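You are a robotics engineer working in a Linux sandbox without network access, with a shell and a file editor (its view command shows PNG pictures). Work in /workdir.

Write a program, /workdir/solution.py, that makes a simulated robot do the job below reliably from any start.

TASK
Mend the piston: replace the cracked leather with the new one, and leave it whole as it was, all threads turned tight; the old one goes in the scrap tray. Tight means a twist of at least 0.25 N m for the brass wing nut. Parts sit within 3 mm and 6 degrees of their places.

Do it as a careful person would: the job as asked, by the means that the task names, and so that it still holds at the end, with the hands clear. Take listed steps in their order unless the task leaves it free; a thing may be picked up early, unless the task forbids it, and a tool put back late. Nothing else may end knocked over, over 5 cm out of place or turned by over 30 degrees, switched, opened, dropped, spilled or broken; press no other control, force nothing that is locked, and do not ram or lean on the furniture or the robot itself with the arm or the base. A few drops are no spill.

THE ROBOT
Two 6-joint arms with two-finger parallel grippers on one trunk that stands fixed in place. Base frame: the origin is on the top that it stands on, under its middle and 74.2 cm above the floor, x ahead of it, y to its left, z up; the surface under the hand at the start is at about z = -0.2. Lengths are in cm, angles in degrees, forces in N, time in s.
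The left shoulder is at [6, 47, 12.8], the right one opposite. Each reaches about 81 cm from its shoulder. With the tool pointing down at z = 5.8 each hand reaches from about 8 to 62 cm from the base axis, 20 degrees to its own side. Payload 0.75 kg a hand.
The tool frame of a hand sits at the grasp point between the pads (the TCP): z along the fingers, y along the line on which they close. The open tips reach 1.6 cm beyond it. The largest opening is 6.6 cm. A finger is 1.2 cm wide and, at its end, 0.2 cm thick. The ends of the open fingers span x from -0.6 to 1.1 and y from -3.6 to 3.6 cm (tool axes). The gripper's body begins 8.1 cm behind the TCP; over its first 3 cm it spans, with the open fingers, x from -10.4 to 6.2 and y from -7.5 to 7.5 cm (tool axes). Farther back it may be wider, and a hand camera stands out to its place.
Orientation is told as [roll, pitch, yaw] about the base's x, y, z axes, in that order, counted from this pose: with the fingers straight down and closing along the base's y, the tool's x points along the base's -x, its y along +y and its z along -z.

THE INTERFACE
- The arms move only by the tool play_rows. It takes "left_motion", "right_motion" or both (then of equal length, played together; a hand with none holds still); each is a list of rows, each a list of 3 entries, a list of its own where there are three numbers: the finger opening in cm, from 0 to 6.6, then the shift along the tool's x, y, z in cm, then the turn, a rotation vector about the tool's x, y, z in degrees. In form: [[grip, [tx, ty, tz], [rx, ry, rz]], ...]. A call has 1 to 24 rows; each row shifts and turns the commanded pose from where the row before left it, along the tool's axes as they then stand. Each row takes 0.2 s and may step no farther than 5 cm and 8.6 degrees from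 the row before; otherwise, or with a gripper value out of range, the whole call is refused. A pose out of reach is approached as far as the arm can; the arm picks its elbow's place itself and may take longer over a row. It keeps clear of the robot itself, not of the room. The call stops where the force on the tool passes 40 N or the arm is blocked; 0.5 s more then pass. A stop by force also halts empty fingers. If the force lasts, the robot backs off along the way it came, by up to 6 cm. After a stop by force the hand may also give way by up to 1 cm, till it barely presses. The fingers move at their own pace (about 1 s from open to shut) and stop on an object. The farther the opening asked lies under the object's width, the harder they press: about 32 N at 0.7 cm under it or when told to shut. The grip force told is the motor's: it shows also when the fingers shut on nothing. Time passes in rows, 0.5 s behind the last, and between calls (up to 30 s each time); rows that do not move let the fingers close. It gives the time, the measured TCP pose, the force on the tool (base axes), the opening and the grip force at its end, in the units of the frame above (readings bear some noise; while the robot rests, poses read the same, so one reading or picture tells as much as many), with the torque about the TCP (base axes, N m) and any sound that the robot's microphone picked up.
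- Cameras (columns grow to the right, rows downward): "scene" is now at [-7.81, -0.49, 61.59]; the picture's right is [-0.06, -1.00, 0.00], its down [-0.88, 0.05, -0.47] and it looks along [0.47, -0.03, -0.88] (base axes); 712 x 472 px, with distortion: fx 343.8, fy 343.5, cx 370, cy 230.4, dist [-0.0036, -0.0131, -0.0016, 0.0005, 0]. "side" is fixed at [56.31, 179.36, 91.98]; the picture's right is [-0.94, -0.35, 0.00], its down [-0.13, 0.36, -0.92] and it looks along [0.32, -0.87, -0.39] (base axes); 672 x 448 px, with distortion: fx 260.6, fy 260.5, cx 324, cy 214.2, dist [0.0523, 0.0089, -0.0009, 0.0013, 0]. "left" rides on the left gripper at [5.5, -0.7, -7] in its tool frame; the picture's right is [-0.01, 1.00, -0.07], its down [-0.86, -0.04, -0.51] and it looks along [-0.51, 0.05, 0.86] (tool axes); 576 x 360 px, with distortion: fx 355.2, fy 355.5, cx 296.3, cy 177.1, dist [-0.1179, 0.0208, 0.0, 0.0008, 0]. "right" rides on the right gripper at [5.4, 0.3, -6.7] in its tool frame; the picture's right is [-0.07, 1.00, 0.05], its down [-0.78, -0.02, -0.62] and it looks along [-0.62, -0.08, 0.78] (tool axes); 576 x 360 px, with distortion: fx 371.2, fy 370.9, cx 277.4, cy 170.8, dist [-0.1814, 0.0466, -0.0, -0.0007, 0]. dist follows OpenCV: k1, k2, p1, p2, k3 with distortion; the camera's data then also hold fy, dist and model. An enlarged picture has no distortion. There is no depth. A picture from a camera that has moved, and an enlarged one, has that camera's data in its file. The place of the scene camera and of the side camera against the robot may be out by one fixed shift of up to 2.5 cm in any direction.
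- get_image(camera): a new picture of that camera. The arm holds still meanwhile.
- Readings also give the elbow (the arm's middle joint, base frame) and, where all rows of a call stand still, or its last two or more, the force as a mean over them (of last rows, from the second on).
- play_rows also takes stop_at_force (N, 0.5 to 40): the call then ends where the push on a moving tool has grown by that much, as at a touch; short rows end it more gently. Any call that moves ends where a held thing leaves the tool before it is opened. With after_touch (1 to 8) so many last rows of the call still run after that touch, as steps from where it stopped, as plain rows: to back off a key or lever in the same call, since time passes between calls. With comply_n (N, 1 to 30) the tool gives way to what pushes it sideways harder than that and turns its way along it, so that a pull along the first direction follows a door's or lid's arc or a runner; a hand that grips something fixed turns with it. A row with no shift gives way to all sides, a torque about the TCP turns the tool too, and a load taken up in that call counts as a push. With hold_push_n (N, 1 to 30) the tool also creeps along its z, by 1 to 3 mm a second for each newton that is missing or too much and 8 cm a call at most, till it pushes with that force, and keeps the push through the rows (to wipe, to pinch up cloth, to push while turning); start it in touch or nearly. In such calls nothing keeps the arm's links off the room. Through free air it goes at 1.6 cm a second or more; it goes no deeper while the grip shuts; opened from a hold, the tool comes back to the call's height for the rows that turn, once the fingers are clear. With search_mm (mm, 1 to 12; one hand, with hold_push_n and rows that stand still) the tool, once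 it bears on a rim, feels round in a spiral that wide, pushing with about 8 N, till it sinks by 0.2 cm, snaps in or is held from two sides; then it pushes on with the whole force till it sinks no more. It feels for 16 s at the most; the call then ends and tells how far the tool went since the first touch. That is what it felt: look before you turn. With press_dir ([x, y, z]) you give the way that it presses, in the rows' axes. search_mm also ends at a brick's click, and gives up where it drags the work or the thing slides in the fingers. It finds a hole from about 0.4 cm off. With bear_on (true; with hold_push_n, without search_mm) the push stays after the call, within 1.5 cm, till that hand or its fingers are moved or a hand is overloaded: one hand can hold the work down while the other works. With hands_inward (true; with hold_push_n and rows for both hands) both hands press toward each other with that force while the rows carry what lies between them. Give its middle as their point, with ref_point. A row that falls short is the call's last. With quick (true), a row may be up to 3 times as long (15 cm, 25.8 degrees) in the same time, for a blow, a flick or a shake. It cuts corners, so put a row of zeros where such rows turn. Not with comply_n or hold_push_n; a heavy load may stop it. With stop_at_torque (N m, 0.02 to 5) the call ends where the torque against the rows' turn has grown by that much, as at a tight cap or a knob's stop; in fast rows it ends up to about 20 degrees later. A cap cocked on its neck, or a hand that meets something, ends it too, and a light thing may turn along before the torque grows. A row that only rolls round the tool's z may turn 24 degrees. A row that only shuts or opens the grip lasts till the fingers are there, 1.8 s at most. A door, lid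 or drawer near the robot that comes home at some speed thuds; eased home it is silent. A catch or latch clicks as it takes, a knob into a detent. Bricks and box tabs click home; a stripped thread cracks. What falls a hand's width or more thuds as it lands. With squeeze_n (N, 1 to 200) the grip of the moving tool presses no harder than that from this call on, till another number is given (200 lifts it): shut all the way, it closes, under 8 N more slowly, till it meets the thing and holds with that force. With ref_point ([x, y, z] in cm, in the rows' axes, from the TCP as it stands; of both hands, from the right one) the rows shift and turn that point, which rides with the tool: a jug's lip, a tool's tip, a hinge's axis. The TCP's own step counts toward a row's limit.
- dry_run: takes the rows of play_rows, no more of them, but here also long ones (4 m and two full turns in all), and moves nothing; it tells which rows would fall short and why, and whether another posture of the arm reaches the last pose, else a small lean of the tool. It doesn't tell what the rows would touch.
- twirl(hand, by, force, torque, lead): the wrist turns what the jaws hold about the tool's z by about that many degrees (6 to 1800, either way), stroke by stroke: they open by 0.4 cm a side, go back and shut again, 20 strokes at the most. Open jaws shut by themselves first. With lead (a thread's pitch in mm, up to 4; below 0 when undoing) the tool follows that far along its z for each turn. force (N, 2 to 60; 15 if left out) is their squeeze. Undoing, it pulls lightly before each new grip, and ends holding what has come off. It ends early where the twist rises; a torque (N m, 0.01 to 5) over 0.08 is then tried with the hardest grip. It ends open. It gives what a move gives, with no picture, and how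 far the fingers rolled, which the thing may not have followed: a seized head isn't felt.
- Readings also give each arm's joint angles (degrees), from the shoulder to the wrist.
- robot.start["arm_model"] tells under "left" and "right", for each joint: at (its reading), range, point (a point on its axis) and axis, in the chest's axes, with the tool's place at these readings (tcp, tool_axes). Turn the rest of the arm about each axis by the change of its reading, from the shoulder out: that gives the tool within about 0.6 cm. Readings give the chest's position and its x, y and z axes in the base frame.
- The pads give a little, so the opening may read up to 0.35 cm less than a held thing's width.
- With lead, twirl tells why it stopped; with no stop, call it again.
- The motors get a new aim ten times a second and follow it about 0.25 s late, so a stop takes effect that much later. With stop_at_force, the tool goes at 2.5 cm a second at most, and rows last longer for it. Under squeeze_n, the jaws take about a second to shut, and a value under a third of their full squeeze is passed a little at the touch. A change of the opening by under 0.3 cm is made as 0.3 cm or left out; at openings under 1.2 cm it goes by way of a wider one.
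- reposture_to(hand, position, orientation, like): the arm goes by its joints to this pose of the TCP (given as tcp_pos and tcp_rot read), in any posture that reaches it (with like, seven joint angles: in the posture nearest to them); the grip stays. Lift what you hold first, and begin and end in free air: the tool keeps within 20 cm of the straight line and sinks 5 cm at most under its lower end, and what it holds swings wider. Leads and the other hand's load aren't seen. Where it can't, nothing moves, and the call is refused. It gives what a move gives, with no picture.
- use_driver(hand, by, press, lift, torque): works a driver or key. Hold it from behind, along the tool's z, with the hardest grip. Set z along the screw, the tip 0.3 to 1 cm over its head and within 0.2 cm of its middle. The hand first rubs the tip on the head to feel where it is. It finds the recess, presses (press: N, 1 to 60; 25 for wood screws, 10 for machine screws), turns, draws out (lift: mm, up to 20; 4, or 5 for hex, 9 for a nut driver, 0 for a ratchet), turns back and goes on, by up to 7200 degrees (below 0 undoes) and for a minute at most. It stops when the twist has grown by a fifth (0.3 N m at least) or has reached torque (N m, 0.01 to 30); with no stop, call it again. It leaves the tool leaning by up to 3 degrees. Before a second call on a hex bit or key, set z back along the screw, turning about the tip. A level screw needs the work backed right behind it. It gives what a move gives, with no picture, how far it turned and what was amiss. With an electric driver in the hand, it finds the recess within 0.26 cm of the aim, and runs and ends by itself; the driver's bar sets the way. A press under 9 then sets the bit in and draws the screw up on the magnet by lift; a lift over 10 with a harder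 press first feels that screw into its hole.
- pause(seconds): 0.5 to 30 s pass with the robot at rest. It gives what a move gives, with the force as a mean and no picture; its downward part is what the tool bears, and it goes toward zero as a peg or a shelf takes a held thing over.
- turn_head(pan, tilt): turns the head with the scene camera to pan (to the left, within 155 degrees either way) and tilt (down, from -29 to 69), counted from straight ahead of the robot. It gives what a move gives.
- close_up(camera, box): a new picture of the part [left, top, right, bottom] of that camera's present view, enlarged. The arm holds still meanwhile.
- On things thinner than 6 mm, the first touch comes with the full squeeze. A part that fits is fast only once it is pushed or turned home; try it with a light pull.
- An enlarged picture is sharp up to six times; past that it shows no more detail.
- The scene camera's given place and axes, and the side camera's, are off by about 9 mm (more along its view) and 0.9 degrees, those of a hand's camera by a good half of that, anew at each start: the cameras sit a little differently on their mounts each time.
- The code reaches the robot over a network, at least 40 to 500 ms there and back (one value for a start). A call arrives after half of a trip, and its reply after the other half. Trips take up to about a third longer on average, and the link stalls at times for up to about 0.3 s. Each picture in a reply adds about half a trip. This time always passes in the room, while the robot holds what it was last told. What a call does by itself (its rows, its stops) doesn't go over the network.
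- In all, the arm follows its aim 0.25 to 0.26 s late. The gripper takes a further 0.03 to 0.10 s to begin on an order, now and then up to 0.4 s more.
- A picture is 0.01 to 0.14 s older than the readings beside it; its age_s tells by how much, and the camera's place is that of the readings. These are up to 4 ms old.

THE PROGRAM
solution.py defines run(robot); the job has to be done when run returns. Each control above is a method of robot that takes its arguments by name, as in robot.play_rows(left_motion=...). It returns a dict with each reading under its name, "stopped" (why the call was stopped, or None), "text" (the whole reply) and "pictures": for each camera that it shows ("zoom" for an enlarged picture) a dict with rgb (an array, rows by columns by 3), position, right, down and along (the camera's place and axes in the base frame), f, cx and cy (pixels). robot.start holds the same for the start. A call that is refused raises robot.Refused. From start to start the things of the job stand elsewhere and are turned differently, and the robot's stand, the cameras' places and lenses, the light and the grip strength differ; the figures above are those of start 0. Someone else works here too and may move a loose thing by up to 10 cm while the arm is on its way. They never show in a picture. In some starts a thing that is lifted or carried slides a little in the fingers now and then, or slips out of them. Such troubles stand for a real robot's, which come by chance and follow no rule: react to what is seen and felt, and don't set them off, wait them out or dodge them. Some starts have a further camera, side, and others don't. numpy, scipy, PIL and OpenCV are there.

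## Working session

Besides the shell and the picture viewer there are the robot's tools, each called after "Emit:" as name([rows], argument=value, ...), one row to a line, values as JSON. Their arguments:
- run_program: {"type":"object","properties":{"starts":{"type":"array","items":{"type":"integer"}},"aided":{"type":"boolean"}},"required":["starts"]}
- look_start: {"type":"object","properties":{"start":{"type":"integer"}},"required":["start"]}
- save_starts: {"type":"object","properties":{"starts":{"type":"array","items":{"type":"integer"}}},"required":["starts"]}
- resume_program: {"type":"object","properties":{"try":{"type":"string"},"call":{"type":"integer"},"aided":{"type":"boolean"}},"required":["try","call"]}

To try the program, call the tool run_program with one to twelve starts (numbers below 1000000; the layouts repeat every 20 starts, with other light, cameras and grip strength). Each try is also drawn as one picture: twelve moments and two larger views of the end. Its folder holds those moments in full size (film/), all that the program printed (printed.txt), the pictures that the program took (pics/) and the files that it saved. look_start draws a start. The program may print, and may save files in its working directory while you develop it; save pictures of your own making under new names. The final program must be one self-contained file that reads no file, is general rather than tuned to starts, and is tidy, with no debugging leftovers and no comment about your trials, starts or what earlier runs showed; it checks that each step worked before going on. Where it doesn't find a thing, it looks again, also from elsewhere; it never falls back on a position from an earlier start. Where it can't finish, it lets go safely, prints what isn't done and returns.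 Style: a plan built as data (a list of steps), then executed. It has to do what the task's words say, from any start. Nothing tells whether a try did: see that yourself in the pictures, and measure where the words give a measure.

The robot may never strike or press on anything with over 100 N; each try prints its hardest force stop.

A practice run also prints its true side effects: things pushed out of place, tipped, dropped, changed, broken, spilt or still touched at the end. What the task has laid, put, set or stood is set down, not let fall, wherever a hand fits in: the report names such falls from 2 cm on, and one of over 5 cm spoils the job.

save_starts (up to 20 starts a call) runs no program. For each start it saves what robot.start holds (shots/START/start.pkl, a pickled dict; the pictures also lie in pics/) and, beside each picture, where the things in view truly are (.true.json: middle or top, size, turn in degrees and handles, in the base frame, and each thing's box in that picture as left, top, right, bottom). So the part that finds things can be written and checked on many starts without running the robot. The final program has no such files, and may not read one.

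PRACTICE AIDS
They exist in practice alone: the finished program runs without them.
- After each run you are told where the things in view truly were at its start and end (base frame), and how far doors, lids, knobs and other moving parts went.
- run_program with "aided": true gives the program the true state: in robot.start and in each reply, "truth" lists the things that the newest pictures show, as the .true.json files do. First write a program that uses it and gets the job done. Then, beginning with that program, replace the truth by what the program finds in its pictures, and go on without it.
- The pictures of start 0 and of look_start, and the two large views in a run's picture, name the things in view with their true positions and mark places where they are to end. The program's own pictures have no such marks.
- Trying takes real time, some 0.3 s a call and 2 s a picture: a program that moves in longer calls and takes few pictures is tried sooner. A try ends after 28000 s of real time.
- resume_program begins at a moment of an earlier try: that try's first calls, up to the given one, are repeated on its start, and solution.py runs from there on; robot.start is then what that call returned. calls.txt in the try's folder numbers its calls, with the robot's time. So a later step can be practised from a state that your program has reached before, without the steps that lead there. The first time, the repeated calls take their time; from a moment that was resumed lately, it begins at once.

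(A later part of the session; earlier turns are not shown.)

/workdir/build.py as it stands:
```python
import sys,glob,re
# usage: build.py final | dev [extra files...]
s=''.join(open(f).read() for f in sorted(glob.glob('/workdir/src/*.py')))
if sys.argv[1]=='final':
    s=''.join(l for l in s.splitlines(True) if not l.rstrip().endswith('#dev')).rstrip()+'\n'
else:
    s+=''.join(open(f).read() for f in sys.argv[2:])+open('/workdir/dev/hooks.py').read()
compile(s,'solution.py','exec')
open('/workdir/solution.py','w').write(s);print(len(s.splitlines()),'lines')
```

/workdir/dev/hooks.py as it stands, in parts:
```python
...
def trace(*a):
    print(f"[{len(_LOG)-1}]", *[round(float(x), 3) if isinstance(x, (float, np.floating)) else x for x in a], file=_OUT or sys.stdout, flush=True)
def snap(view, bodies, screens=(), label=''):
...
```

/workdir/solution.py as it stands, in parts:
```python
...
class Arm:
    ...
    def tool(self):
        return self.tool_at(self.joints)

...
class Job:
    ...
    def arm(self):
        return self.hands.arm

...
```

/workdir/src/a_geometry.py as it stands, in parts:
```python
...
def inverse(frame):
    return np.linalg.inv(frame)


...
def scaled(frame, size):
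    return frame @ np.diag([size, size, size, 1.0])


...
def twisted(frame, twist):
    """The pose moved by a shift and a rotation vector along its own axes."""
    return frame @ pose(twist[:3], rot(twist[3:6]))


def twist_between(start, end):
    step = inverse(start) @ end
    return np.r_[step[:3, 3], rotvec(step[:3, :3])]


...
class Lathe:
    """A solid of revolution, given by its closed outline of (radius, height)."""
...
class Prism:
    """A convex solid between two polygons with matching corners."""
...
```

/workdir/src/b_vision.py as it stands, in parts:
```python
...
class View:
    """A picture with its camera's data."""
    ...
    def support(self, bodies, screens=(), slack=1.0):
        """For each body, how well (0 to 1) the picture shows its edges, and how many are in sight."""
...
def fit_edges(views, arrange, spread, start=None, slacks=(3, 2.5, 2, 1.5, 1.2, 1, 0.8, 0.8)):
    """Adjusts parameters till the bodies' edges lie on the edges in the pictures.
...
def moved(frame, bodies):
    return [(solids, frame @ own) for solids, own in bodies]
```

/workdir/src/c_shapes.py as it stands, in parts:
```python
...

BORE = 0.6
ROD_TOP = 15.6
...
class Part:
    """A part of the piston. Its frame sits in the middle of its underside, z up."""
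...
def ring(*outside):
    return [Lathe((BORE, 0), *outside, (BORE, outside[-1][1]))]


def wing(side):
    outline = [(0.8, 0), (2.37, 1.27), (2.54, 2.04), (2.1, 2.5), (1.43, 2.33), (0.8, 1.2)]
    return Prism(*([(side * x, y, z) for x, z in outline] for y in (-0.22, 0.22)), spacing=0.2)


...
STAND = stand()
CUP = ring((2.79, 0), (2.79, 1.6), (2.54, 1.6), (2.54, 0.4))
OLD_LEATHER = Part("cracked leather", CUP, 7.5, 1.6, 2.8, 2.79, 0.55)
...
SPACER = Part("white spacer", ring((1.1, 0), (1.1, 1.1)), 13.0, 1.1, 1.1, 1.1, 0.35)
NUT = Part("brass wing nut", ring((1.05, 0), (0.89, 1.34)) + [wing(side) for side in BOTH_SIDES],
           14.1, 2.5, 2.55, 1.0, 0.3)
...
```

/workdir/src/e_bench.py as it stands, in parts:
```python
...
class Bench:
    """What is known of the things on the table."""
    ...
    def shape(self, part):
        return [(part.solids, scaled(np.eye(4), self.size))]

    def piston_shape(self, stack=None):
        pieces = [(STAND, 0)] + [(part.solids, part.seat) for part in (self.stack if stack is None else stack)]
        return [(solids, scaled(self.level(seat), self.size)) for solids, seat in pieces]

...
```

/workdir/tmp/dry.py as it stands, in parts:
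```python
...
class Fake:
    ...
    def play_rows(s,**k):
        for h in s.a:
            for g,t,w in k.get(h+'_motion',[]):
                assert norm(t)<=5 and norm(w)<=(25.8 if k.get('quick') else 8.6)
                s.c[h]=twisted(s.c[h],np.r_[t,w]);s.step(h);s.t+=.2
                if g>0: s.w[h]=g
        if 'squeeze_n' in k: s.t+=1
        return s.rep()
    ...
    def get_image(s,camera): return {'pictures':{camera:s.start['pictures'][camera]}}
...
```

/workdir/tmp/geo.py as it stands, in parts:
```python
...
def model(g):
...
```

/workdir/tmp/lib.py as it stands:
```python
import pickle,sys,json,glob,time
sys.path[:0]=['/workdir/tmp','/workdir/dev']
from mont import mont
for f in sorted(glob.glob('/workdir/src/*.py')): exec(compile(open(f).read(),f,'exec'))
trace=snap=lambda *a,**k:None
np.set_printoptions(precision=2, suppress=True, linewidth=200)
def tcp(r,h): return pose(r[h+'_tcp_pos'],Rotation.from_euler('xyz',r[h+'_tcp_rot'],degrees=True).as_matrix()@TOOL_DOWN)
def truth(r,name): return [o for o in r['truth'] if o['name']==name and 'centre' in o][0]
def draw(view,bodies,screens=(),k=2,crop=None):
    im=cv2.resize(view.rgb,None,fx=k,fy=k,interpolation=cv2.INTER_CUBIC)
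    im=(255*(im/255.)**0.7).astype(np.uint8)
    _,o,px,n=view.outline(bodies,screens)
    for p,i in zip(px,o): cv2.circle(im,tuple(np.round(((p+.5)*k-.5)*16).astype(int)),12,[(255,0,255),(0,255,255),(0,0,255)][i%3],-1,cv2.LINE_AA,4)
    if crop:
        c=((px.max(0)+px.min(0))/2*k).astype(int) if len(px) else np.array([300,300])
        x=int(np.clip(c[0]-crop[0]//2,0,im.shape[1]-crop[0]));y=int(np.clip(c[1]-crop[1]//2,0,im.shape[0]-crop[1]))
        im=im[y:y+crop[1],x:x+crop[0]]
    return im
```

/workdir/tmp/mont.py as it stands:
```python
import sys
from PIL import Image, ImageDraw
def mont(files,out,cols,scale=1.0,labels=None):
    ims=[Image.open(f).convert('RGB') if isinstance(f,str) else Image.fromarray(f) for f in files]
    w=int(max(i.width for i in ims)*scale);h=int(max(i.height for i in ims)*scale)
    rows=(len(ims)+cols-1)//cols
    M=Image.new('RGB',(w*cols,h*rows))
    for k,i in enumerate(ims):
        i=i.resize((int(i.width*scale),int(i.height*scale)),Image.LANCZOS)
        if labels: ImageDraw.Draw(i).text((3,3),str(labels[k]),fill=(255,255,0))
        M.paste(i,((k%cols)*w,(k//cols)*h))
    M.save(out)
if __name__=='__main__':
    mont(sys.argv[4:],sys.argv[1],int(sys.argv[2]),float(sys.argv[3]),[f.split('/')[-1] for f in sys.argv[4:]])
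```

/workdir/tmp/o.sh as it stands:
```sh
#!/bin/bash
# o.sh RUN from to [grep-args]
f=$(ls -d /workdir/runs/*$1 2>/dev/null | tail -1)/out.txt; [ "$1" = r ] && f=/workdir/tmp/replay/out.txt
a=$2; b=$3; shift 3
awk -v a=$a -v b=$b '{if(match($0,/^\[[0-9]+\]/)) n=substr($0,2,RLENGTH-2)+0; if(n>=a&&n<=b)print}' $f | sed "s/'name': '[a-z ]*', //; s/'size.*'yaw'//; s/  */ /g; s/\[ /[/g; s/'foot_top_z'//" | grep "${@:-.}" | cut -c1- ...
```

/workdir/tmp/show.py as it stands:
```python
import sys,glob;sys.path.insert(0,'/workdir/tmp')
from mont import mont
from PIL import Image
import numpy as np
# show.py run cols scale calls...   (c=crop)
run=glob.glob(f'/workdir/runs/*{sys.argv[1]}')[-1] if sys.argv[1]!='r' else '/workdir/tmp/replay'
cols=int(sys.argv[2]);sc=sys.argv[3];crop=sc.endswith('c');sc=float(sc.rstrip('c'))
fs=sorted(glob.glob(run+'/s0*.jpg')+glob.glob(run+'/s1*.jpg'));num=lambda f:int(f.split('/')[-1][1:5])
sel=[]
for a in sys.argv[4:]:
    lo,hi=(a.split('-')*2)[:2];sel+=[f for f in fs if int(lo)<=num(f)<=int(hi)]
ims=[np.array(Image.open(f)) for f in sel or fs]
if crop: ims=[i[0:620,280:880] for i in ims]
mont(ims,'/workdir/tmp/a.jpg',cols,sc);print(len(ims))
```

```bash
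cd /workdir && sed -n '/^def joint/,$p' tmp/geo.py | head -40
cat > tmp/collect.py <<'E'
# collect.py RUN... : replays and stores every locate() call
import sys,glob,pickle,os,shutil
items=[]
for R in sys.argv[1:]:
    run=glob.glob(f'/workdir/runs/*{R}')[-1]
    L=pickle.load(open(run+'/log.pkl','rb'))
    class Done(BaseException): pass
    class Fake:
        class Refused(Exception): pass
        start=L[0][2];i=0
        def __getattr__(s,n):
            def call(**k):
                s.i+=1
                if s.i>=len(L) or L[s.i][0]!=n: raise Done
                return L[s.i][2]
            return call
    F=Fake()
    g={'__name__':'__main__'};exec(compile(open('/workdir/solution.py').read(),'solution.py','exec'),g)
    g['_DIR']='/workdir/tmp/replay';g['snap']=lambda *a:None
    loc=g['locate']
    def locate(view,model,guesses,spread,reach,screens=()):
        su,T=loc(view,model,guesses,spread,reach,screens)
        fr=sys._getframe(1);me=fr.f_locals['self'];b=me.bench;hands=getattr(me,'hands',me)
        part=[n for n in('NEW_LEATHER','FOLLOWER','VALVE','GUARD','SPACER','NUT') if g[n].solids is model[0][0]] or ['STAND']
        items.append(dict(run=R,call=F.i,kind=fr.f_code.co_name,part=part[0],pic=list(L[F.i][2]['pictures'].values())[0],frame=view.frame,covered=view.covered,T=T,guess=guesses[0],su=su,size=b.size,table=b.table,stack=[p.name for p in b.stack],held=hands.held and hands.held.name,heldT=hands.held and hands.arm.tool@hands.hold,width=hands.arm.width,tool=hands.arm.tool))
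        return su,T
    g['locate']=locate
    try: g['run'](F)
    except Done: pass
    print(R,F.i,len(L),len(items))
pickle.dump(items,open('/workdir/tmp/items.pkl','wb'))
E
time python tmp/collect.py 009_start13 009_start0 009_start9
```

```text
Traceback (most recent call last):
  File "solution.py", line 1321, in run
    try: _run(Recorder(robot))
         ~~~~^^^^^^^^^^^^^^^^^
  File "solution.py", line 1268, in run
    getattr(job, action)(*parts)
    ~~~~~~~~~~~~~~~~~~~~^^^^^^^^
  File "solution.py", line 1248, in mount
    self.pick_up(part, self.over_rod(part))
    ~~~~~~~~~~~~^^^^^^^^^^^^^^^^^^^^^^^^^^^
  File "solution.py", line 1067, in pick_up
    self.reach_for(part, place, axes)
    ~~~~~~~~~~~~~~^^^^^^^^^^^^^^^^^^^
  File "solution.py", line 1034, in reach_for
    self.hands.close_on(part, place, 20)
    ~~~~~~~~~~~~~~~~~~~^^^^^^^^^^^^^^^^^
  File "solution.py", line 851, in close_on
    self.check_grip()
    ~~~~~~~~~~~~~~~^^
  File "solution.py", line 855, in check_grip
    raise Trouble(f"the {self.held.name} is not in the fingers")
Trouble: the red rubber valve is not in the fingers

009_start13 223 224 66
Traceback (most recent call last):
  File "solution.py", line 1321, in run
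    try: _run(Recorder(robot))
         ~~~~^^^^^^^^^^^^^^^^^
  File "solution.py", line 1268, in run
    getattr(job, action)(*parts)
    ~~~~~~~~~~~~~~~~~~~~^^^^^^^^
  File "solution.py", line 1248, in mount
    self.pick_up(part, self.over_rod(part))
    ~~~~~~~~~~~~^^^^^^^^^^^^^^^^^^^^^^^^^^^
  File "solution.py", line 1067, in pick_up
    self.reach_for(part, place, axes)
    ~~~~~~~~~~~~~~^^^^^^^^^^^^^^^^^^^
  File "solution.py", line 1034, in reach_for
    self.hands.close_on(part, place, 20)
    ~~~~~~~~~~~~~~~~~~~^^^^^^^^^^^^^^^^^
  File "solution.py", line 851, in close_on
    self.check_grip()
    ~~~~~~~~~~~~~~~^^
  File "solution.py", line 855, in check_grip
    raise Trouble(f"the {self.held.name} is not in the fingers")
Trouble: the red rubber valve is not in the fingers

009_start0 212 213 128
Traceback (most recent call last):
  File "solution.py", line 1321, in run
    try: _run(Recorder(robot))
         ~~~~^^^^^^^^^^^^^^^^^
  File "solution.py", line 1268, in run
    getattr(job, action)(*parts)
    ~~~~~~~~~~~~~~~~~~~~^^^^^^^^
  File "solution.py", line 1248, in mount
    self.pick_up(part, self.over_rod(part))
    ~~~~~~~~~~~~^^^^^^^^^^^^^^^^^^^^^^^^^^^
  File "solution.py", line 1066, in pick_up
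    place = self.see_lying(part, self.arm.look())
  File "solution.py", line 1054, in see_lying
    raise Trouble(f"the {part.name} is not where it was")
Trouble: the brass follower is not where it was

009_start9 241 242 195
real	0m50.786s
user	0m48.935s
sys	0m2.004s
```

```bash
cd /workdir && cat > tmp/refit.py <<'E'
from lib import *
I=pickle.load(open('/workdir/tmp/items.pkl','rb'))
def mk(it):
    v=View(it['pic']);v.frame=it['frame'];v.covered=it['covered'];return v
def R(b,*o): return [Lathe((b,0),*o,(b,o[-1][1]))]
def W(p):
    o=[(0.8,0),(p[0],p[1]),(p[2],p[3]),(p[4],p[5]),(p[6],p[7]),(0.8,1.2)]
    return [Prism(*([(s*x,y,z) for x,z in o] for y in(-p[8],p[8])),spacing=.2) for s in(1,-1)]
M={'SPACER':([.55,1.15,1.1],[.1,.1,.01],lambda p:R(p[0],(p[1],0),(p[1],p[2]))),
 'VALVE':([.55,2.15,.36,1.09,1.3],[.1,.05,.1,.1,.01],lambda p:R(p[0],(p[1],0),(p[1],p[2]),(p[3],p[2]),(p[3],p[4]))),
 'GUARD':([.55,2.11,.62,1.4],[.1,.05,.1,.01],lambda p:R(p[0],(1.1,0),(1.1,p[2]),(p[1],p[2]),(p[1],p[3]))),
 'FOLLOWER':([.55,2.2,.78,1.9,2.4],[.1,.05,.1,.1,.01],lambda p:R(p[0],(p[1],0),(p[1],p[2]),(p[3],p[2]),(p[3],p[4]))),
 'NEW_LEATHER':([.55,2.7,2.82,1.6,2.5,2.4,.4],[.1,.2,.03,.01,.1,.2,.02],lambda p:R(p[0],(p[1],0),(p[2],p[3]),(p[4],p[3]),(p[5],p[6]))),
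 'NUT':([.5,1.05,.89,1.34,2.37,1.27,2.54,2.04,2.1,2.5,1.43,2.33,.22],[.1,.05,.1,.1]+[.05]*9,lambda p:R(p[0],(p[1],0),(p[2],p[3]))+W(p[4:]))}
ims=[]
for nm in sys.argv[1:] or M:
    p0,sp,f=M[nm];its=[it for it in I if it['part']==nm and it['su']>.35 and it['kind'] in('see_lying','see_hold')][:14];V=[mk(it) for it in its];n=len(p0)
    ca={}
    def arrange(x):
        k=tuple(x[:n]);
        if k not in ca: ca[k]=f(np.add(p0,x[:n]))
        return [([(ca[k],inverse(v.frame)@scaled(twisted(it['T'],x[n+6*i:n+6*i+6]),it['size']))],()) for i,(v,it) in enumerate(zip(V,its))]
    x,C=fit_edges(V,arrange,np.r_[sp,np.tile([.3,.3,.3,1,1,2],len(its))],slacks=(4,3,3,2.5,2,2,1.5,1.2,1,.8,.8))
    print(nm,np.add(p0,x[:n]).round(3).tolist(),np.sqrt(np.diag(C))[:n].round(3))
    lay=arrange(x)
    for i,(v,it) in enumerate(zip(V,its)):
        T=twisted(it['T'],x[n+6*i:n+6*i+6])
        print('  ',it['run'][9:],it['call'],it['kind'],round(it['su'],2),v.support(*lay[i])[0],round(T[2,3]-it['table'],2) if it['kind']=='see_lying' else twist_between(it['guess'],T),end=';')
    print()
    ims+=[draw(V[i],*lay[i],k=3,crop=(800,720)) for i in(0,1)]
mont(ims,'/workdir/tmp/a.jpg',4,.55)
E
cd tmp && time python refit.py
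```

```text
SPACER [0.55, 1.15, 1.1] [0.1  0.1  0.01]
   13 126 see_hold 0.51 [0.72] [ 0.    0.01 -0.06 -0.22  2.23 -0.  ];   13 131 see_lying 0.56 [0.79] -0.13;   0 112 see_hold 0.51 [0.67] [ 0.03  0.04 -0.05  1.34  2.28 -0.  ];   0 117 see_lying 0.57 [0.79] -0.03;   9 155 see_hold 0.48 [0.65] [-0.08  0.07 -0.15 -0.65 -2.32 -0.02];   9 160 see_lying 0.6 [0.82] 0.05;
VALVE [0.55, 2.15, 0.36, 1.09, 1.3] [0.1  0.05 0.1  0.1  0.01]
   13 150 see_hold 0.58 [0.64] [-0.03  0.01 -0.07  0.    1.31 -0.03];   13 155 see_lying 0.63 [0.71] -0.07;   13 220 see_lying 0.65 [0.71] -0.06;   0 139 see_hold 0.58 [0.64] [ 0.03  0.01 -0.08 -0.52  1.17  0.02];   0 144 see_lying 0.6 [0.65] 0.0;   0 209 see_lying 0.62 [0.68] 0.04;   9 183 see_hold 0.6 [0.72] [ 0.04 -0.01 -0.11 -0.12  0.03 -0.01];   9 188 see_lying 0.66 [0.75] 0.25;
GUARD [0.55, 2.11, 0.62, 1.4] [0.1  0.05 0.1  0.01]
   13 138 see_hold 0.56 [0.66] [-0.03 -0.   -0.03 -0.89  1.86  0.02];   13 143 see_lying 0.74 [0.84] -0.12;   0 125 see_hold 0.59 [0.7] [-0.01  0.01 -0.04  0.08  2.02 -0.03];   0 130 see_lying 0.76 [0.85] -0.22;   9 167 see_hold 0.6 [0.63] [ 0.01  0.03 -0.04 -0.02 -2.74  0.02];   9 172 see_lying 0.75 [0.83] -0.11;
FOLLOWER [0.55, 2.2, 0.78, 1.9, 2.4] [0.1  0.05 0.1  0.1  0.01]
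   13 162 see_hold 0.57 [0.64] [-0.05 -0.01 -0.14 -0.32  1.63  0.  ];   13 167 see_lying 0.63 [0.72] -0.29;   13 203 see_lying 0.61 [0.71] -0.33;   13 210 see_hold 0.54 [0.62] [ 0.09  0.01 -0.06 -0.09  1.48 -0.01];   0 151 see_hold 0.63 [0.7] [-0.04 -0.01 -0.19 -0.61  1.43 -0.  ];   0 156 see_lying 0.6 [0.64] -0.12;   0 191 see_lying 0.58 [0.64] -0.21;   0 196 see_hold 0.61 [0.67] [-0.04 -0.03  0.01 -0.9   2.09  0.  ];   9 198 see_hold 0.58 [0.64] [ 0.04 -0.01 -0.19 -0.93 -1.06  0.  ];   9 203 see_lying 0.59 [0.69] 0.21;
NEW_LEATHER [0.55, 2.7, 2.82, 1.6, 2.5, 2.4, 0.4] [0.1  0.2  0.03 0.01 0.1  0.2  0.02]
   13 181 see_hold 0.43 [0.5] [-0.04  0.01 -0.06  0.24 -0.92  0.01];   13 186 see_lying 0.47 [0.59] -0.01;   13 188 see_lying 0.54 [0.76] -0.19;   13 194 see_hold 0.43 [0.58] [ 0.    0.03 -0.1  -1.06 -0.26  0.01];   0 167 see_hold 0.41 [0.54] [-0.    0.02 -0.16 -0.03  0.46  0.01];   0 172 see_lying 0.48 [0.57] 0.39;   0 175 see_lying 0.55 [0.75] -0.05;   0 181 see_hold 0.45 [0.57] [ 0.01 -0.02 -0.09 -0.63 -0.72  0.01];   9 213 see_hold 0.45 [0.57] [-0.04  0.04 -0.1   0.09 -0.09  0.01];   9 218 see_lying 0.5 [0.56] 0.51;   9 221 see_lying 0.54 [0.71] 0.02;   9 228 see_hold 0.46 [0.59] [ 0.07 -0.1  -0.02 -0.89 -0.58  0.01];
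NUT [0.5, 1.05, 0.89, 1.34, 2.37, 1.27, 2.54, 2.04, 2.1, 2.5, 1.43, 2.33, 0.22] [0.1  0.05 0.1  0.1  0.05 0.05 0.05 0.05 0.05 0.05 0.05 0.05 0.05]
   13 113 see_hold 0.48 [0.53] [ 0.13  0.04  0.13  0.4  -1.79  0.43];   13 118 see_lying 0.53 [0.63] 0.12;   0 100 see_hold 0.52 [0.52] [ 0.06  0.02  0.1  -0.25 -0.78  0.35];   0 105 see_lying 0.51 [0.63] 0.2;   9 138 see_hold 0.58 [0.58] [ 0.08  0.03  0.09 -0.61 -1.52 -0.03];   9 143 see_lying 0.54 [0.59] -0.0;
real	0m7.971s
user	0m11.728s
sys	0m0.647s
```

View /workdir/tmp/a.jpg

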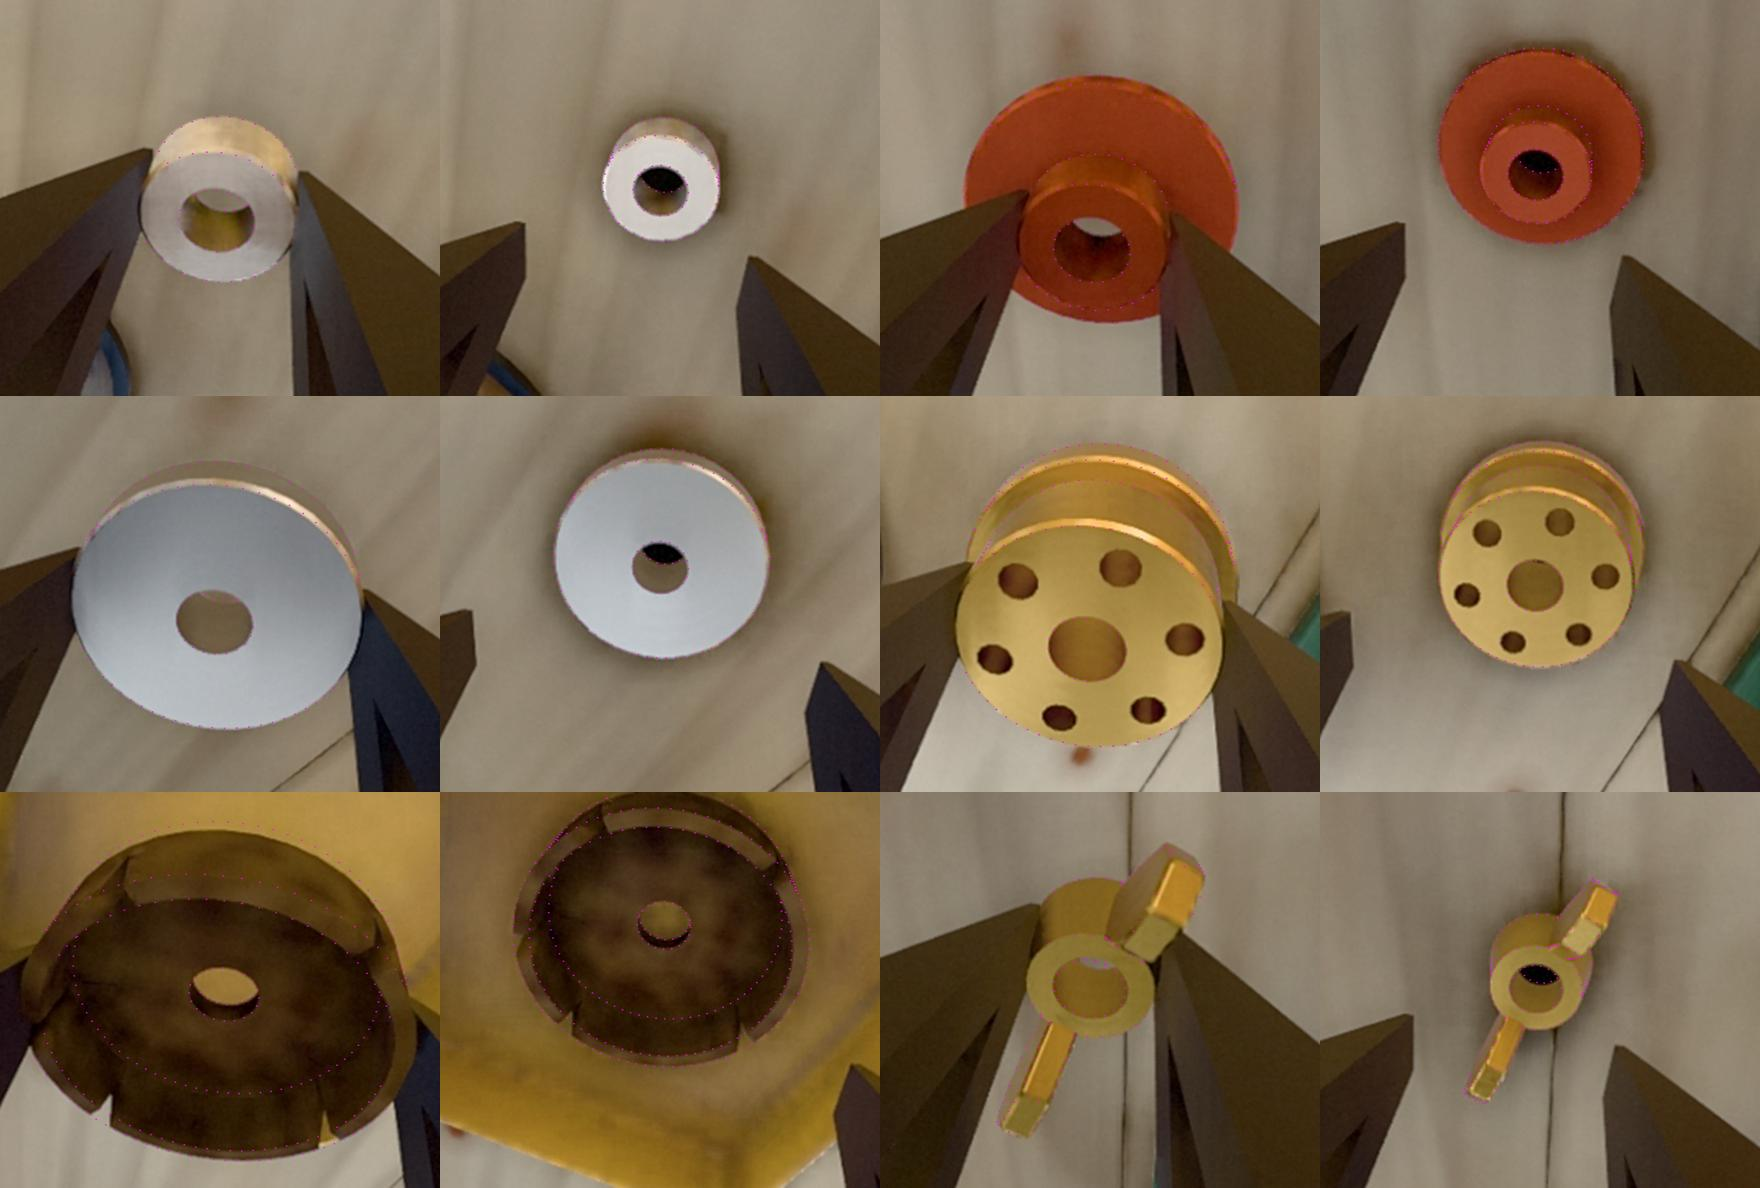

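```bash
cd /workdir && cat > tmp/refit.py <<'E'
from lib import *
I=pickle.load(open('/workdir/tmp/items.pkl','rb'))
def mk(it):
    v=View(it['pic']);v.frame=it['frame'];v.covered=it['covered'];return v
def R(b,*o): return [Lathe((b,0),*o,(b,o[-1][1]))]
def W(p):
    o=[(0.8,0),(p[0],p[1]),(p[2],p[3]),(p[4],p[5]),(p[6],p[7]),(0.8,p[9])]
    return [Prism(*([(s*x,y,z) for x,z in o] for y in(-p[8],p[8])),spacing=.2) for s in(1,-1)]
M={'SPACER':([.55,1.14,1.1],[0],lambda p:R(p[0],(p[1],0),(p[1],p[2]))),
 'VALVE':([.55,2.13,.36,1.09,1.3],[0,2,3],lambda p:R(p[0],(p[1],0),(p[1],p[2]),(p[3],p[2]),(p[3],p[4]))),
 'GUARD':([.55,2.09,.62,1.4],[0,2],lambda p:R(p[0],(1.1,0),(1.1,p[2]),(p[1],p[2]),(p[1],p[3]))),
 'FOLLOWER':([.55,2.2,.78,1.88,2.4],[0,2,3],lambda p:R(p[0],(p[1],0),(p[1],p[2]),(p[3],p[2]),(p[3],p[4]))),
 'NEW_LEATHER':([.55,2.7,2.8,1.6,2.5,2.4,.4],[0,1,4,5,6],lambda p:R(p[0],(p[1],0),(p[2],p[3]),(p[4],p[3]),(p[5],p[6]))),
 'OLD':([.55,2.6,2.78,1.55,2.5,2.4,.4],[0,1,3,4,5,6],lambda p:R(p[0],(p[1],0),(p[2],p[3]),(p[4],p[3]),(p[5],p[6]))),
 'NUT':([.5,1.05,.89,1.34,2.37,1.27,2.54,2.04,2.1,2.5,1.43,2.33,.22,1.2],[0,2,3,4,5,7,8,10,11,12,13],lambda p:R(p[0],(p[1],0),(p[2],p[3]))+W(p[4:]))}
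for it in I:
    if it['part']=='NEW_LEATHER' and it['call'] in(181,186,167,172,213,218) and (it['run'],it['call'])!=('009_start0',181): it['part']='OLD'
ims=[]
for nm in sys.argv[1:] or M:
    p,fr,f=M[nm];p=np.array(p);its=[it for it in I if it['part']==nm and it['su']>.35 and (it['kind'] in('see_lying','see_hold') or it['kind']=='see_nut' and it['call']%7==0)][:14];V=[mk(it) for it in its]
    B=lambda S,v,it,t=np.zeros(6):[(S,inverse(v.frame)@scaled(twisted(it['T'],t),it['size']))]
    for st in(.08,.04,.02,.02,.01):
        for j in fr:
            sc=[]
            for d in np.arange(-3,4)*st:
                q=p.copy();q[j]+=d;S=f(q);sc.append((sum(v.support(B(S,v,it),slack=1+st*15)[0][0] for v,it in zip(V,its)),d))
            p[j]+=max(sc)[1]
        S=f(p)
        for v,it in zip(V,its):
            t,_=fit_edges([v],lambda t:[(B(S,v,it,t),())],[.3,.3,.3,1,1,2],slacks=(2,1.5,1,.8));it['T']=twisted(it['T'],t)
    print(nm,p.round(3).tolist())
    for v,it in zip(V,its):
        print(' ',it['run'][9:],it['kind'][4:],v.support(B(S,v,it))[0],round(it['T'][2,3]-it['table'],2) if it['kind']=='see_lying' else twist_between(it['guess'],it['T'])[2:5],end=';')
    print()
    ims+=[draw(V[i],B(S,V[i],its[i]),k=3,crop=(800,720)) for i in(0,1)]
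mont(ims[-6:],'/workdir/tmp/a.jpg',3,.55)
E
cd tmp && time python refit.py
```

```text
SPACER [0.54, 1.14, 1.1]
  13 hold [0.69] [-0.03 -0.15  1.62];  13 lying [0.79] -0.04;  0 hold [0.69] [0.01 0.03 1.8 ];  0 lying [0.81] 0.07;  9 hold [0.62] [-0.08 -0.86 -1.76];  9 lying [0.83] 0.15;
VALVE [0.54, 2.13, 0.43, 1.09, 1.3]
  13 hold [0.64] [-0.05 -0.26  2.22];  13 lying [0.68] -0.01;  13 lying [0.71] -0.01;  0 hold [0.64] [-0.03 -1.15  1.7 ];  0 lying [0.65] 0.06;  0 lying [0.69] 0.1;  9 hold [0.66] [-0.07 -0.42 -0.5 ];  9 lying [0.75] 0.31;
GUARD [0.54, 2.09, 0.51, 1.4]
  13 hold [0.75] [-0.03  0.01  1.22];  13 lying [0.81] -0.05;  0 hold [0.77] [-0.06 -0.11  0.64];  0 lying [0.82] -0.15;  9 hold [0.68] [-0.04 -0.78 -1.35];  9 lying [0.83] -0.01;
FOLLOWER [0.55, 2.2, 0.86, 1.88, 2.4]
  13 hold [0.64] [-0.09 -0.26  1.16];  13 lying [0.72] -0.22;  13 lying [0.71] -0.25;  13 hold [0.63] [-0.03 -0.05  1.02];  0 hold [0.69] [-0.15 -0.44  0.9 ];  0 lying [0.66] -0.03;  0 lying [0.63] -0.06;  0 hold [0.67] [ 0.05 -0.85  1.56];  9 hold [0.65] [-0.15 -0.8  -0.47];  9 lying [0.68] 0.27;
NEW_LEATHER [0.54, 2.68, 2.8, 1.6, 2.5, 2.44, 0.42]
  13 lying [0.85] -0.16;  13 hold [0.67] [-0.07 -1.04 -0.26];  0 lying [0.79] 0.01;  0 hold [0.65] [-0.06 -0.46 -0.69];  9 lying [0.77] 0.05;  9 hold [0.69] [ 0.   -0.95 -0.79];
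OLD [0.55, 2.67, 2.78, 1.63, 2.5, 2.44, 0.43]
  13 hold [0.54] [-0.04  0.11 -0.86];  13 lying [0.64] 0.03;  0 hold [0.6] [-0.12 -0.12  0.23];  0 lying [0.61] 0.43;  9 hold [0.66] [-0.07  0.07  0.09];  9 lying [0.61] 0.55;
NUT [0.53, 1.05, 0.89, 1.34, 2.3, 1.19, 2.54, 1.9, 2.09, 2.5, 1.42, 2.31, 0.22, 1.26]
  13 nut [0.6] [0.16 0.1  0.19];  13 nut [0.61] [ 0.15 -0.29 -0.14];  13 hold [0.63] [ 0.09  0.49 -0.78];  13 lying [0.66] 0.17;  0 nut [0.64] [0.09 0.11 1.03];  0 nut [0.65] [0.06 0.45 0.18];  0 nut [0.64] [ 0.08 -0.23 -0.22];  0 hold [0.64] [ 0.09 -0.31 -0.42];  0 lying [0.66] 0.25;  9 nut [0.67] [0.16 0.58 1.16];  9 nut [0.65] [ 0.13 -0.08 -0.65];  9 nut [0.69] [0.15 0.33 1.18];  9 hold [0.67] [ 0.12 -0.78 -1.15];  9 lying [0.64] 0.02;
real	0m18.962s
user	0m18.584s
sys	0m0.608s
```

View /workdir/tmp/a.jpg

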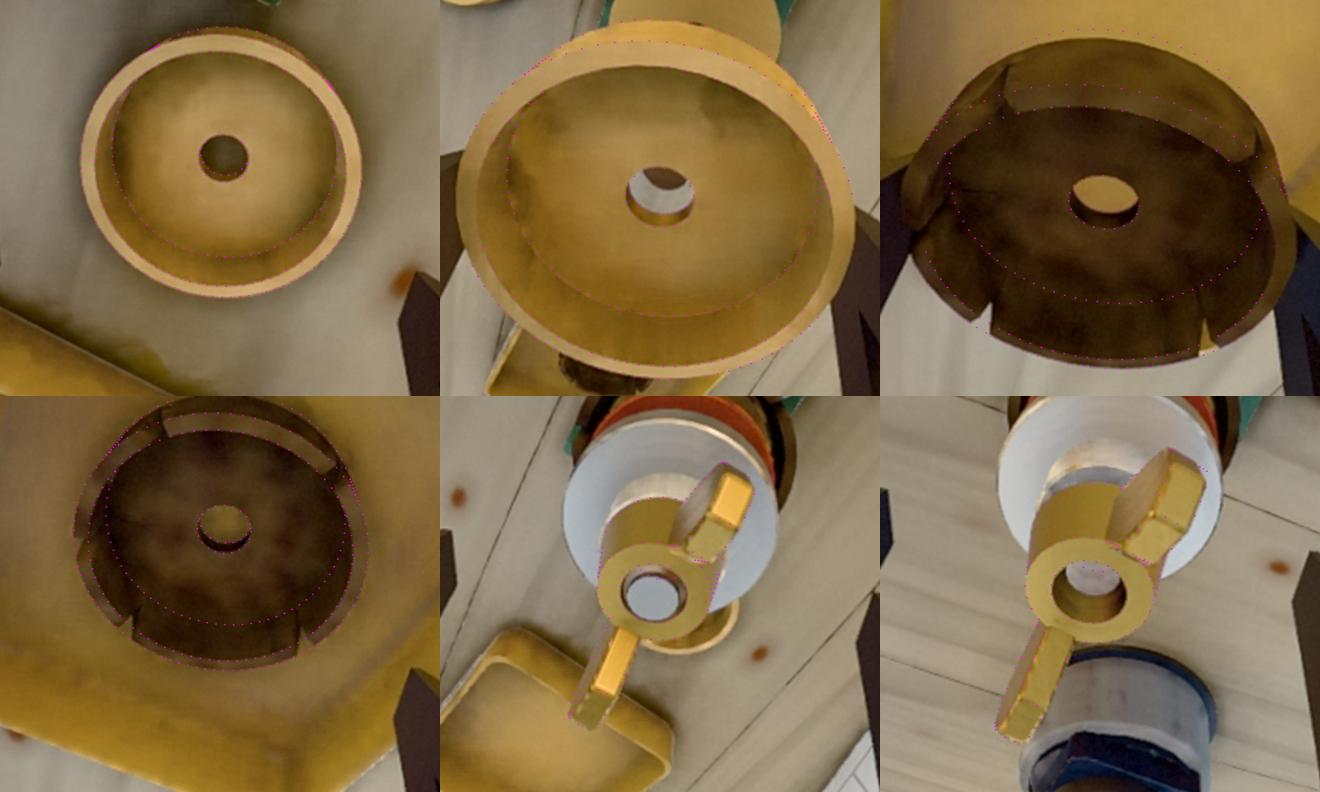

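```bash
cd /workdir && for r in 13 0 9 1; do tmp/o.sh 009_start$r 19 200 -E " nut 0" | sed -n '1p;2p;6p;10p;11p;12p;13p'; echo; done
python - <<'E'
import re
s=open('/workdir/src/c_shapes.py').read()
s=s.replace("BORE = 0.6","BORE = 0.54")
s=s.replace("outline = [(0.8, 0), (2.37, 1.27), (2.54, 2.04), (2.1, 2.5), (1.43, 2.33), (0.8, 1.2)]","outline = [(0.8, 0), (2.3, 1.19), (2.54, 1.9), (2.09, 2.5), (1.42, 2.31), (0.8, 1.26)]")
a=s.index("CUP = ring");b=s.index("NUT = Part")
s=s[:a]+'''CUP = ring((2.68, 0), (2.8, 1.6), (2.5, 1.6), (2.44, 0.42))
OLD_LEATHER = Part("cracked leather", CUP, 7.5, 1.6, 2.8, 2.79, 0.55)
NEW_LEATHER = Part("new leather", CUP, 7.5, 1.6, 2.8, 2.79, 0.55)
FOLLOWER = Part("brass follower", ring((2.2, 0), (2.2, 0.86), (1.88, 0.86), (1.88, 2.4)),
                7.9, 2.4, 2.2, 1.9, 1.5)
VALVE = Part("red rubber valve", ring((2.13, 0), (2.13, 0.43), (1.09, 0.43), (1.09, 1.3)),
             10.3, 1.3, 2.13, 1.09, 0.6)
GUARD = Part("steel valve guard", ring((1.1, 0), (1.1, 0.51), (2.09, 0.51), (2.09, 1.4)),
             11.6, 1.4, 2.09, 2.09, 0.65)
SPACER = Part("white spacer", ring((1.14, 0), (1.14, 1.1)), 13.0, 1.1, 1.14, 1.14, 0.35)
'''+s[b:]
open('/workdir/src/c_shapes.py','w').write(s)
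E
cat > tmp/t.py <<'E'
from lib import *
I=pickle.load(open('/workdir/tmp/items.pkl','rb'))
P={p.name:p for p in(OLD_LEATHER,NEW_LEATHER,FOLLOWER,VALVE,GUARD,SPACER,NUT)}
ims=[]
for it in I:
    if it['kind']=='see_rod' and it['run']=='009_start13' and it['call']>120:
        v=View(it['pic']);v.frame=it['frame'];v.covered=it['covered'];b=Bench();b.size=it['size']
        sc=moved(inverse(v.frame)@it['heldT'],b.shape(P[it['held']])) if it['held'] else []
        B=moved(inverse(v.frame)@it['T'],b.piston_shape([P[n] for n in it['stack']]))
        print(it['call'],it['su'],v.support(B,sc),twist_between(it['guess'],it['T']))
        ims.append(draw(v,B,sc,k=3,crop=(800,900)))
mont(ims,'/workdir/tmp/a.jpg',5,.5)
E
cd tmp; python t.py
```

```text
[21] nut 0.448 0.003 -0.749 [[14.0, 16.6], -85.0, 0]
[23] gripped brass wing nut 0.943 [-0.17 -0.11 0.16] 29.7
[34] gripped brass wing nut 0.933 [-0.21 -0.11 0.24] 29.7
[44] gripped brass wing nut 0.933 [-0.2 -0.12 0.27] 29.9
[48] nut 0.433 0.368 81.216 [[14.4, 16.9], -3.0, 0]
[49] gripped brass wing nut 0.943 [0.15 0.07 0.3 ] 30.1
[53] nut 0.419 0.423 -99.342 [[14.4, 17.0], 177.0, 0]

[21] nut 0.516 0.038 -0.155 [[13.8, 16.3], -94.0, 0]
[23] gripped brass wing nut 0.925 [-0.26 -0.11 0.21] 32.3
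[33] gripped brass wing nut 0.94 [-0.14 -0.06 0.33] 31.8
[43] gripped brass wing nut 0.94 [-0.17 -0.08 0.38] 31.9
[47] nut 0.468 0.313 82.034 [[14.2, 16.7], -12.0, 0]
[48] gripped brass wing nut 0.94 [0.11 0.05 0.32] 31.9
[52] nut 0.501 0.481 -98.021 [[14.3, 16.7], 168.0, 0]

[22] nut 0.506 -0.031 -0.172 [[13.6, 16.1], -84.0, 0]
[24] gripped brass wing nut 0.923 [0.21 0.09 0.24] 25.0
[35] gripped brass wing nut 0.923 [0.25 0.08 0.2 ] 25.1
[47] gripped brass wing nut 0.933 [0.28 0.12 0.4 ] 25.3
[51] nut 0.502 0.288 40.835 [[14.0, 16.4], -43.0, 0]
[52] gripped brass wing nut 0.933 [-0.23 -0.1 0.14] 25.0
[56] nut 0.481 0.37 -139.59 [[14.0, 16.5], 136.0, 0]

[22] nut 0.504 0.016 -0.491 [[15.0, 17.7], -92.0, 0]
[24] gripped brass wing nut 0.938 [0.28 0.13 0.18] 32.4
[35] gripped brass wing nut 0.938 [0.21 0.09 0.66] 32.7
[45] gripped brass wing nut 0.938 [0.18 0.04 0.17] 33.0
[49] nut 0.466 0.374 43.853 [[15.4, 18.0], -49.0, 0]
[50] gripped brass wing nut 0.938 [-0.11 -0.03 0.23] 33.0
[54] nut 0.47 0.437 -136.255 [[15.4, 18.1], 131.0, 0]

133 0.6018728167647687 (array([0.51, 0.62, 0.7 , 0.51, 0.73]), array([ 94, 142,  69,  54, 108])) [-0.01  0.02  0.02  0.02  0.02  0.11]
145 0.6067638964830356 (array([0.55, 0.64, 0.7 , 0.59]), array([117, 157,  67, 147])) [ 0.    0.02  0.06  0.06 -0.12  0.12]
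157 0.6303937084120811 (array([0.54, 0.62, 0.71]), array([142, 195, 174])) [-0.    0.01  0.04 -0.01  0.03  0.11]
169 0.6130129556613136 (array([0.71, 0.56]), array([114, 144])) [-0.02  0.    0.04  0.13 -0.06 -0.  ]
194 0.6341633788123953 (array([0.64]), array([133])) [-0.04  0.01  0.02  0.09 -0.03  0.16]
201 0.567008697075807 (array([0.61, 0.61]), array([155, 243])) [ 0.05  0.02 -0.01  0.22 -0.32  0.25]
210 0.5539533292060055 (array([0.47, 0.62]), array([ 34, 164])) [ 0.06  0.05  0.09 -0.12 -0.07  0.18]
218 0.6441766799521994 (array([0.54, 0.69, 0.76]), array([128, 167, 177])) [ 0.06  0.01  0.02  0.12 -0.21  0.14]
```

View /workdir/tmp/a.jpg

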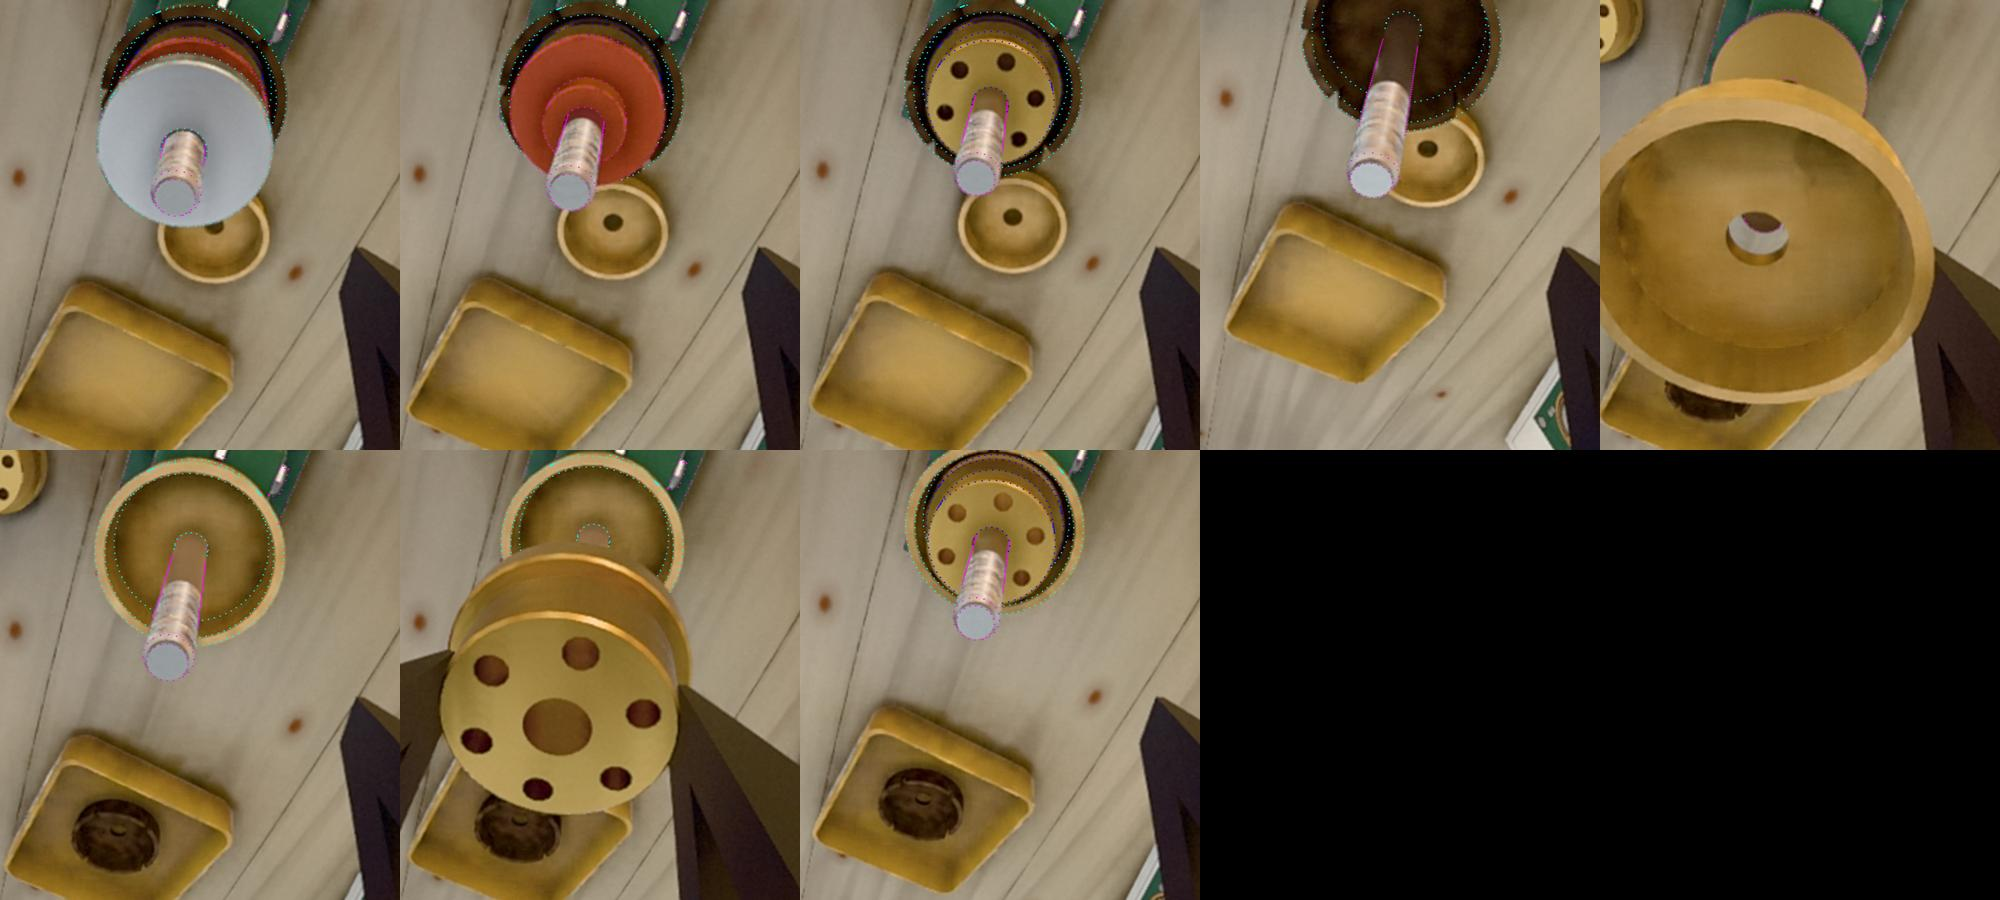

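```bash
cd /workdir && for r in 13 0 9; do tmp/o.sh 009_start$r 19 300 -E "gripped red"; done; tail -3 runs/009_start13/calls.txt | cut -c1-300; cat > dev/e6.py <<'E'
def run(robot):
    for sq in (20,):
        v=View(robot.get_image(camera='right')['pictures']['right']);snap(v,[],label='20')
    z=[0,0,0]
    for sq in (2,4,8,12):
        robot.play_rows(right_motion=[[3.5,z,z]])
        r=robot.play_rows(right_motion=[[0,z,z]],squeeze_n=sq);trace(sq,r['right_width'],r['right_grasp_force'],r['clock'])
        r=robot.play_rows(right_motion=[[0,z,z]]*3);trace(sq,r['right_width'],r['right_grasp_force'],r['clock'])
        v=View(robot.get_image(camera='right')['pictures']['right']);snap(v,[],label=str(sq))
E
python build.py dev dev/e6.py
```

```text
[147] gripped red rubber valve 1.057 [0.06 0.05 0.49] 17.2
[223] gripped red rubber valve 0.716 [-0.05 0.12 0.72] 19.3
[136] gripped red rubber valve 1.067 [0.08 -0.03 0.6 ] 17.6
[212] gripped red rubber valve 0.768 [0.03 0.01 0.59] 19.4
[180] gripped red rubber valve 1.041 [0.09 -0.05 0.59] 18.2
221 404.0 s play_rows
222 404.8 s play_rows
223 407.8 s play_rows
1325 lines
```

Emit:
resume_program(try="009_start13", call=223, aided=true)

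```text
start 13: the program ran to its end; ended at 429 s after 17 calls; force stops 0; side effects: pp valve is still touched; picture: runs/010_start13/film.png
truly, at the start (base frame, cm): new leather middle [23.3, 0.2, 0.5], turned -141.0 degrees; brass follower middle [18.8, 8.3, 8.9], turned -85.0 degrees; red rubber valve middle [18.8, 8.3, 10.8], turned -85.0 degrees; steel valve guard middle [18.8, 8.3, 12.2], turned -85.0 degrees; white spacer middle [18.8, 8.3, 13.5], turned -85.0 degrees; brass wing nut middle [18.8, 8.3, 15.3], turned -85.0 degrees; cracked leather middle [18.8, 8.3, 8.1], turned -85.0 degrees; scrap tray top [22.8, -12.8, 0.1], turned -95.0 degrees; scrap tray middle [22.8, -12.8, 1.1], turned -95.0 degrees; piston leaflet middle [47.0, -0.1, 13.5], turned -72.0 degrees
truly, at the end (base frame, cm): new leather middle [18.8, 8.3, 8.1], turned -144.0 degrees; brass follower middle [18.8, 8.2, 8.9], turned -80.0 degrees; red rubber valve middle [5.4, 23.8, 0.3], turned -103.0 degrees; steel valve guard middle [21.8, 25.4, 0.4], turned -67.0 degrees; white spacer middle [5.0, 11.7, 0.2], turned -88.0 degrees; brass wing nut middle [12.7, 20.8, 0.9], turned 67.0 degrees; cracked leather middle [22.8, -12.6, 0.9], turned -87.0 degrees; scrap tray top [22.8, -12.8, 0.1], turned -95.0 degrees; scrap tray middle [22.8, -12.8, 1.1], turned -95.0 degrees; piston leaflet middle [47.0, -0.1, 13.5], turned -72.0 degrees
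```

```bash
cd /workdir && cat runs/010_start13/out.txt; python tmp/show.py 010_start13 5 0.6c 0-30
```

```text
[3] 2 0.0 16.3 412.3
[4] 2 0.0 16.2 413.5
[7] 4 0.0 16.4 417.6
[8] 4 0.0 15.7 418.9
[11] 8 0.0 3.8 422.8
[12] 8 0.0 4.0 424.0
[15] 12 0.0 0.0 428.0
[16] 12 0.0 0.0 429.2
[17] END calls 18 pics 5 clock 429.2 cpu 0.192
5
```

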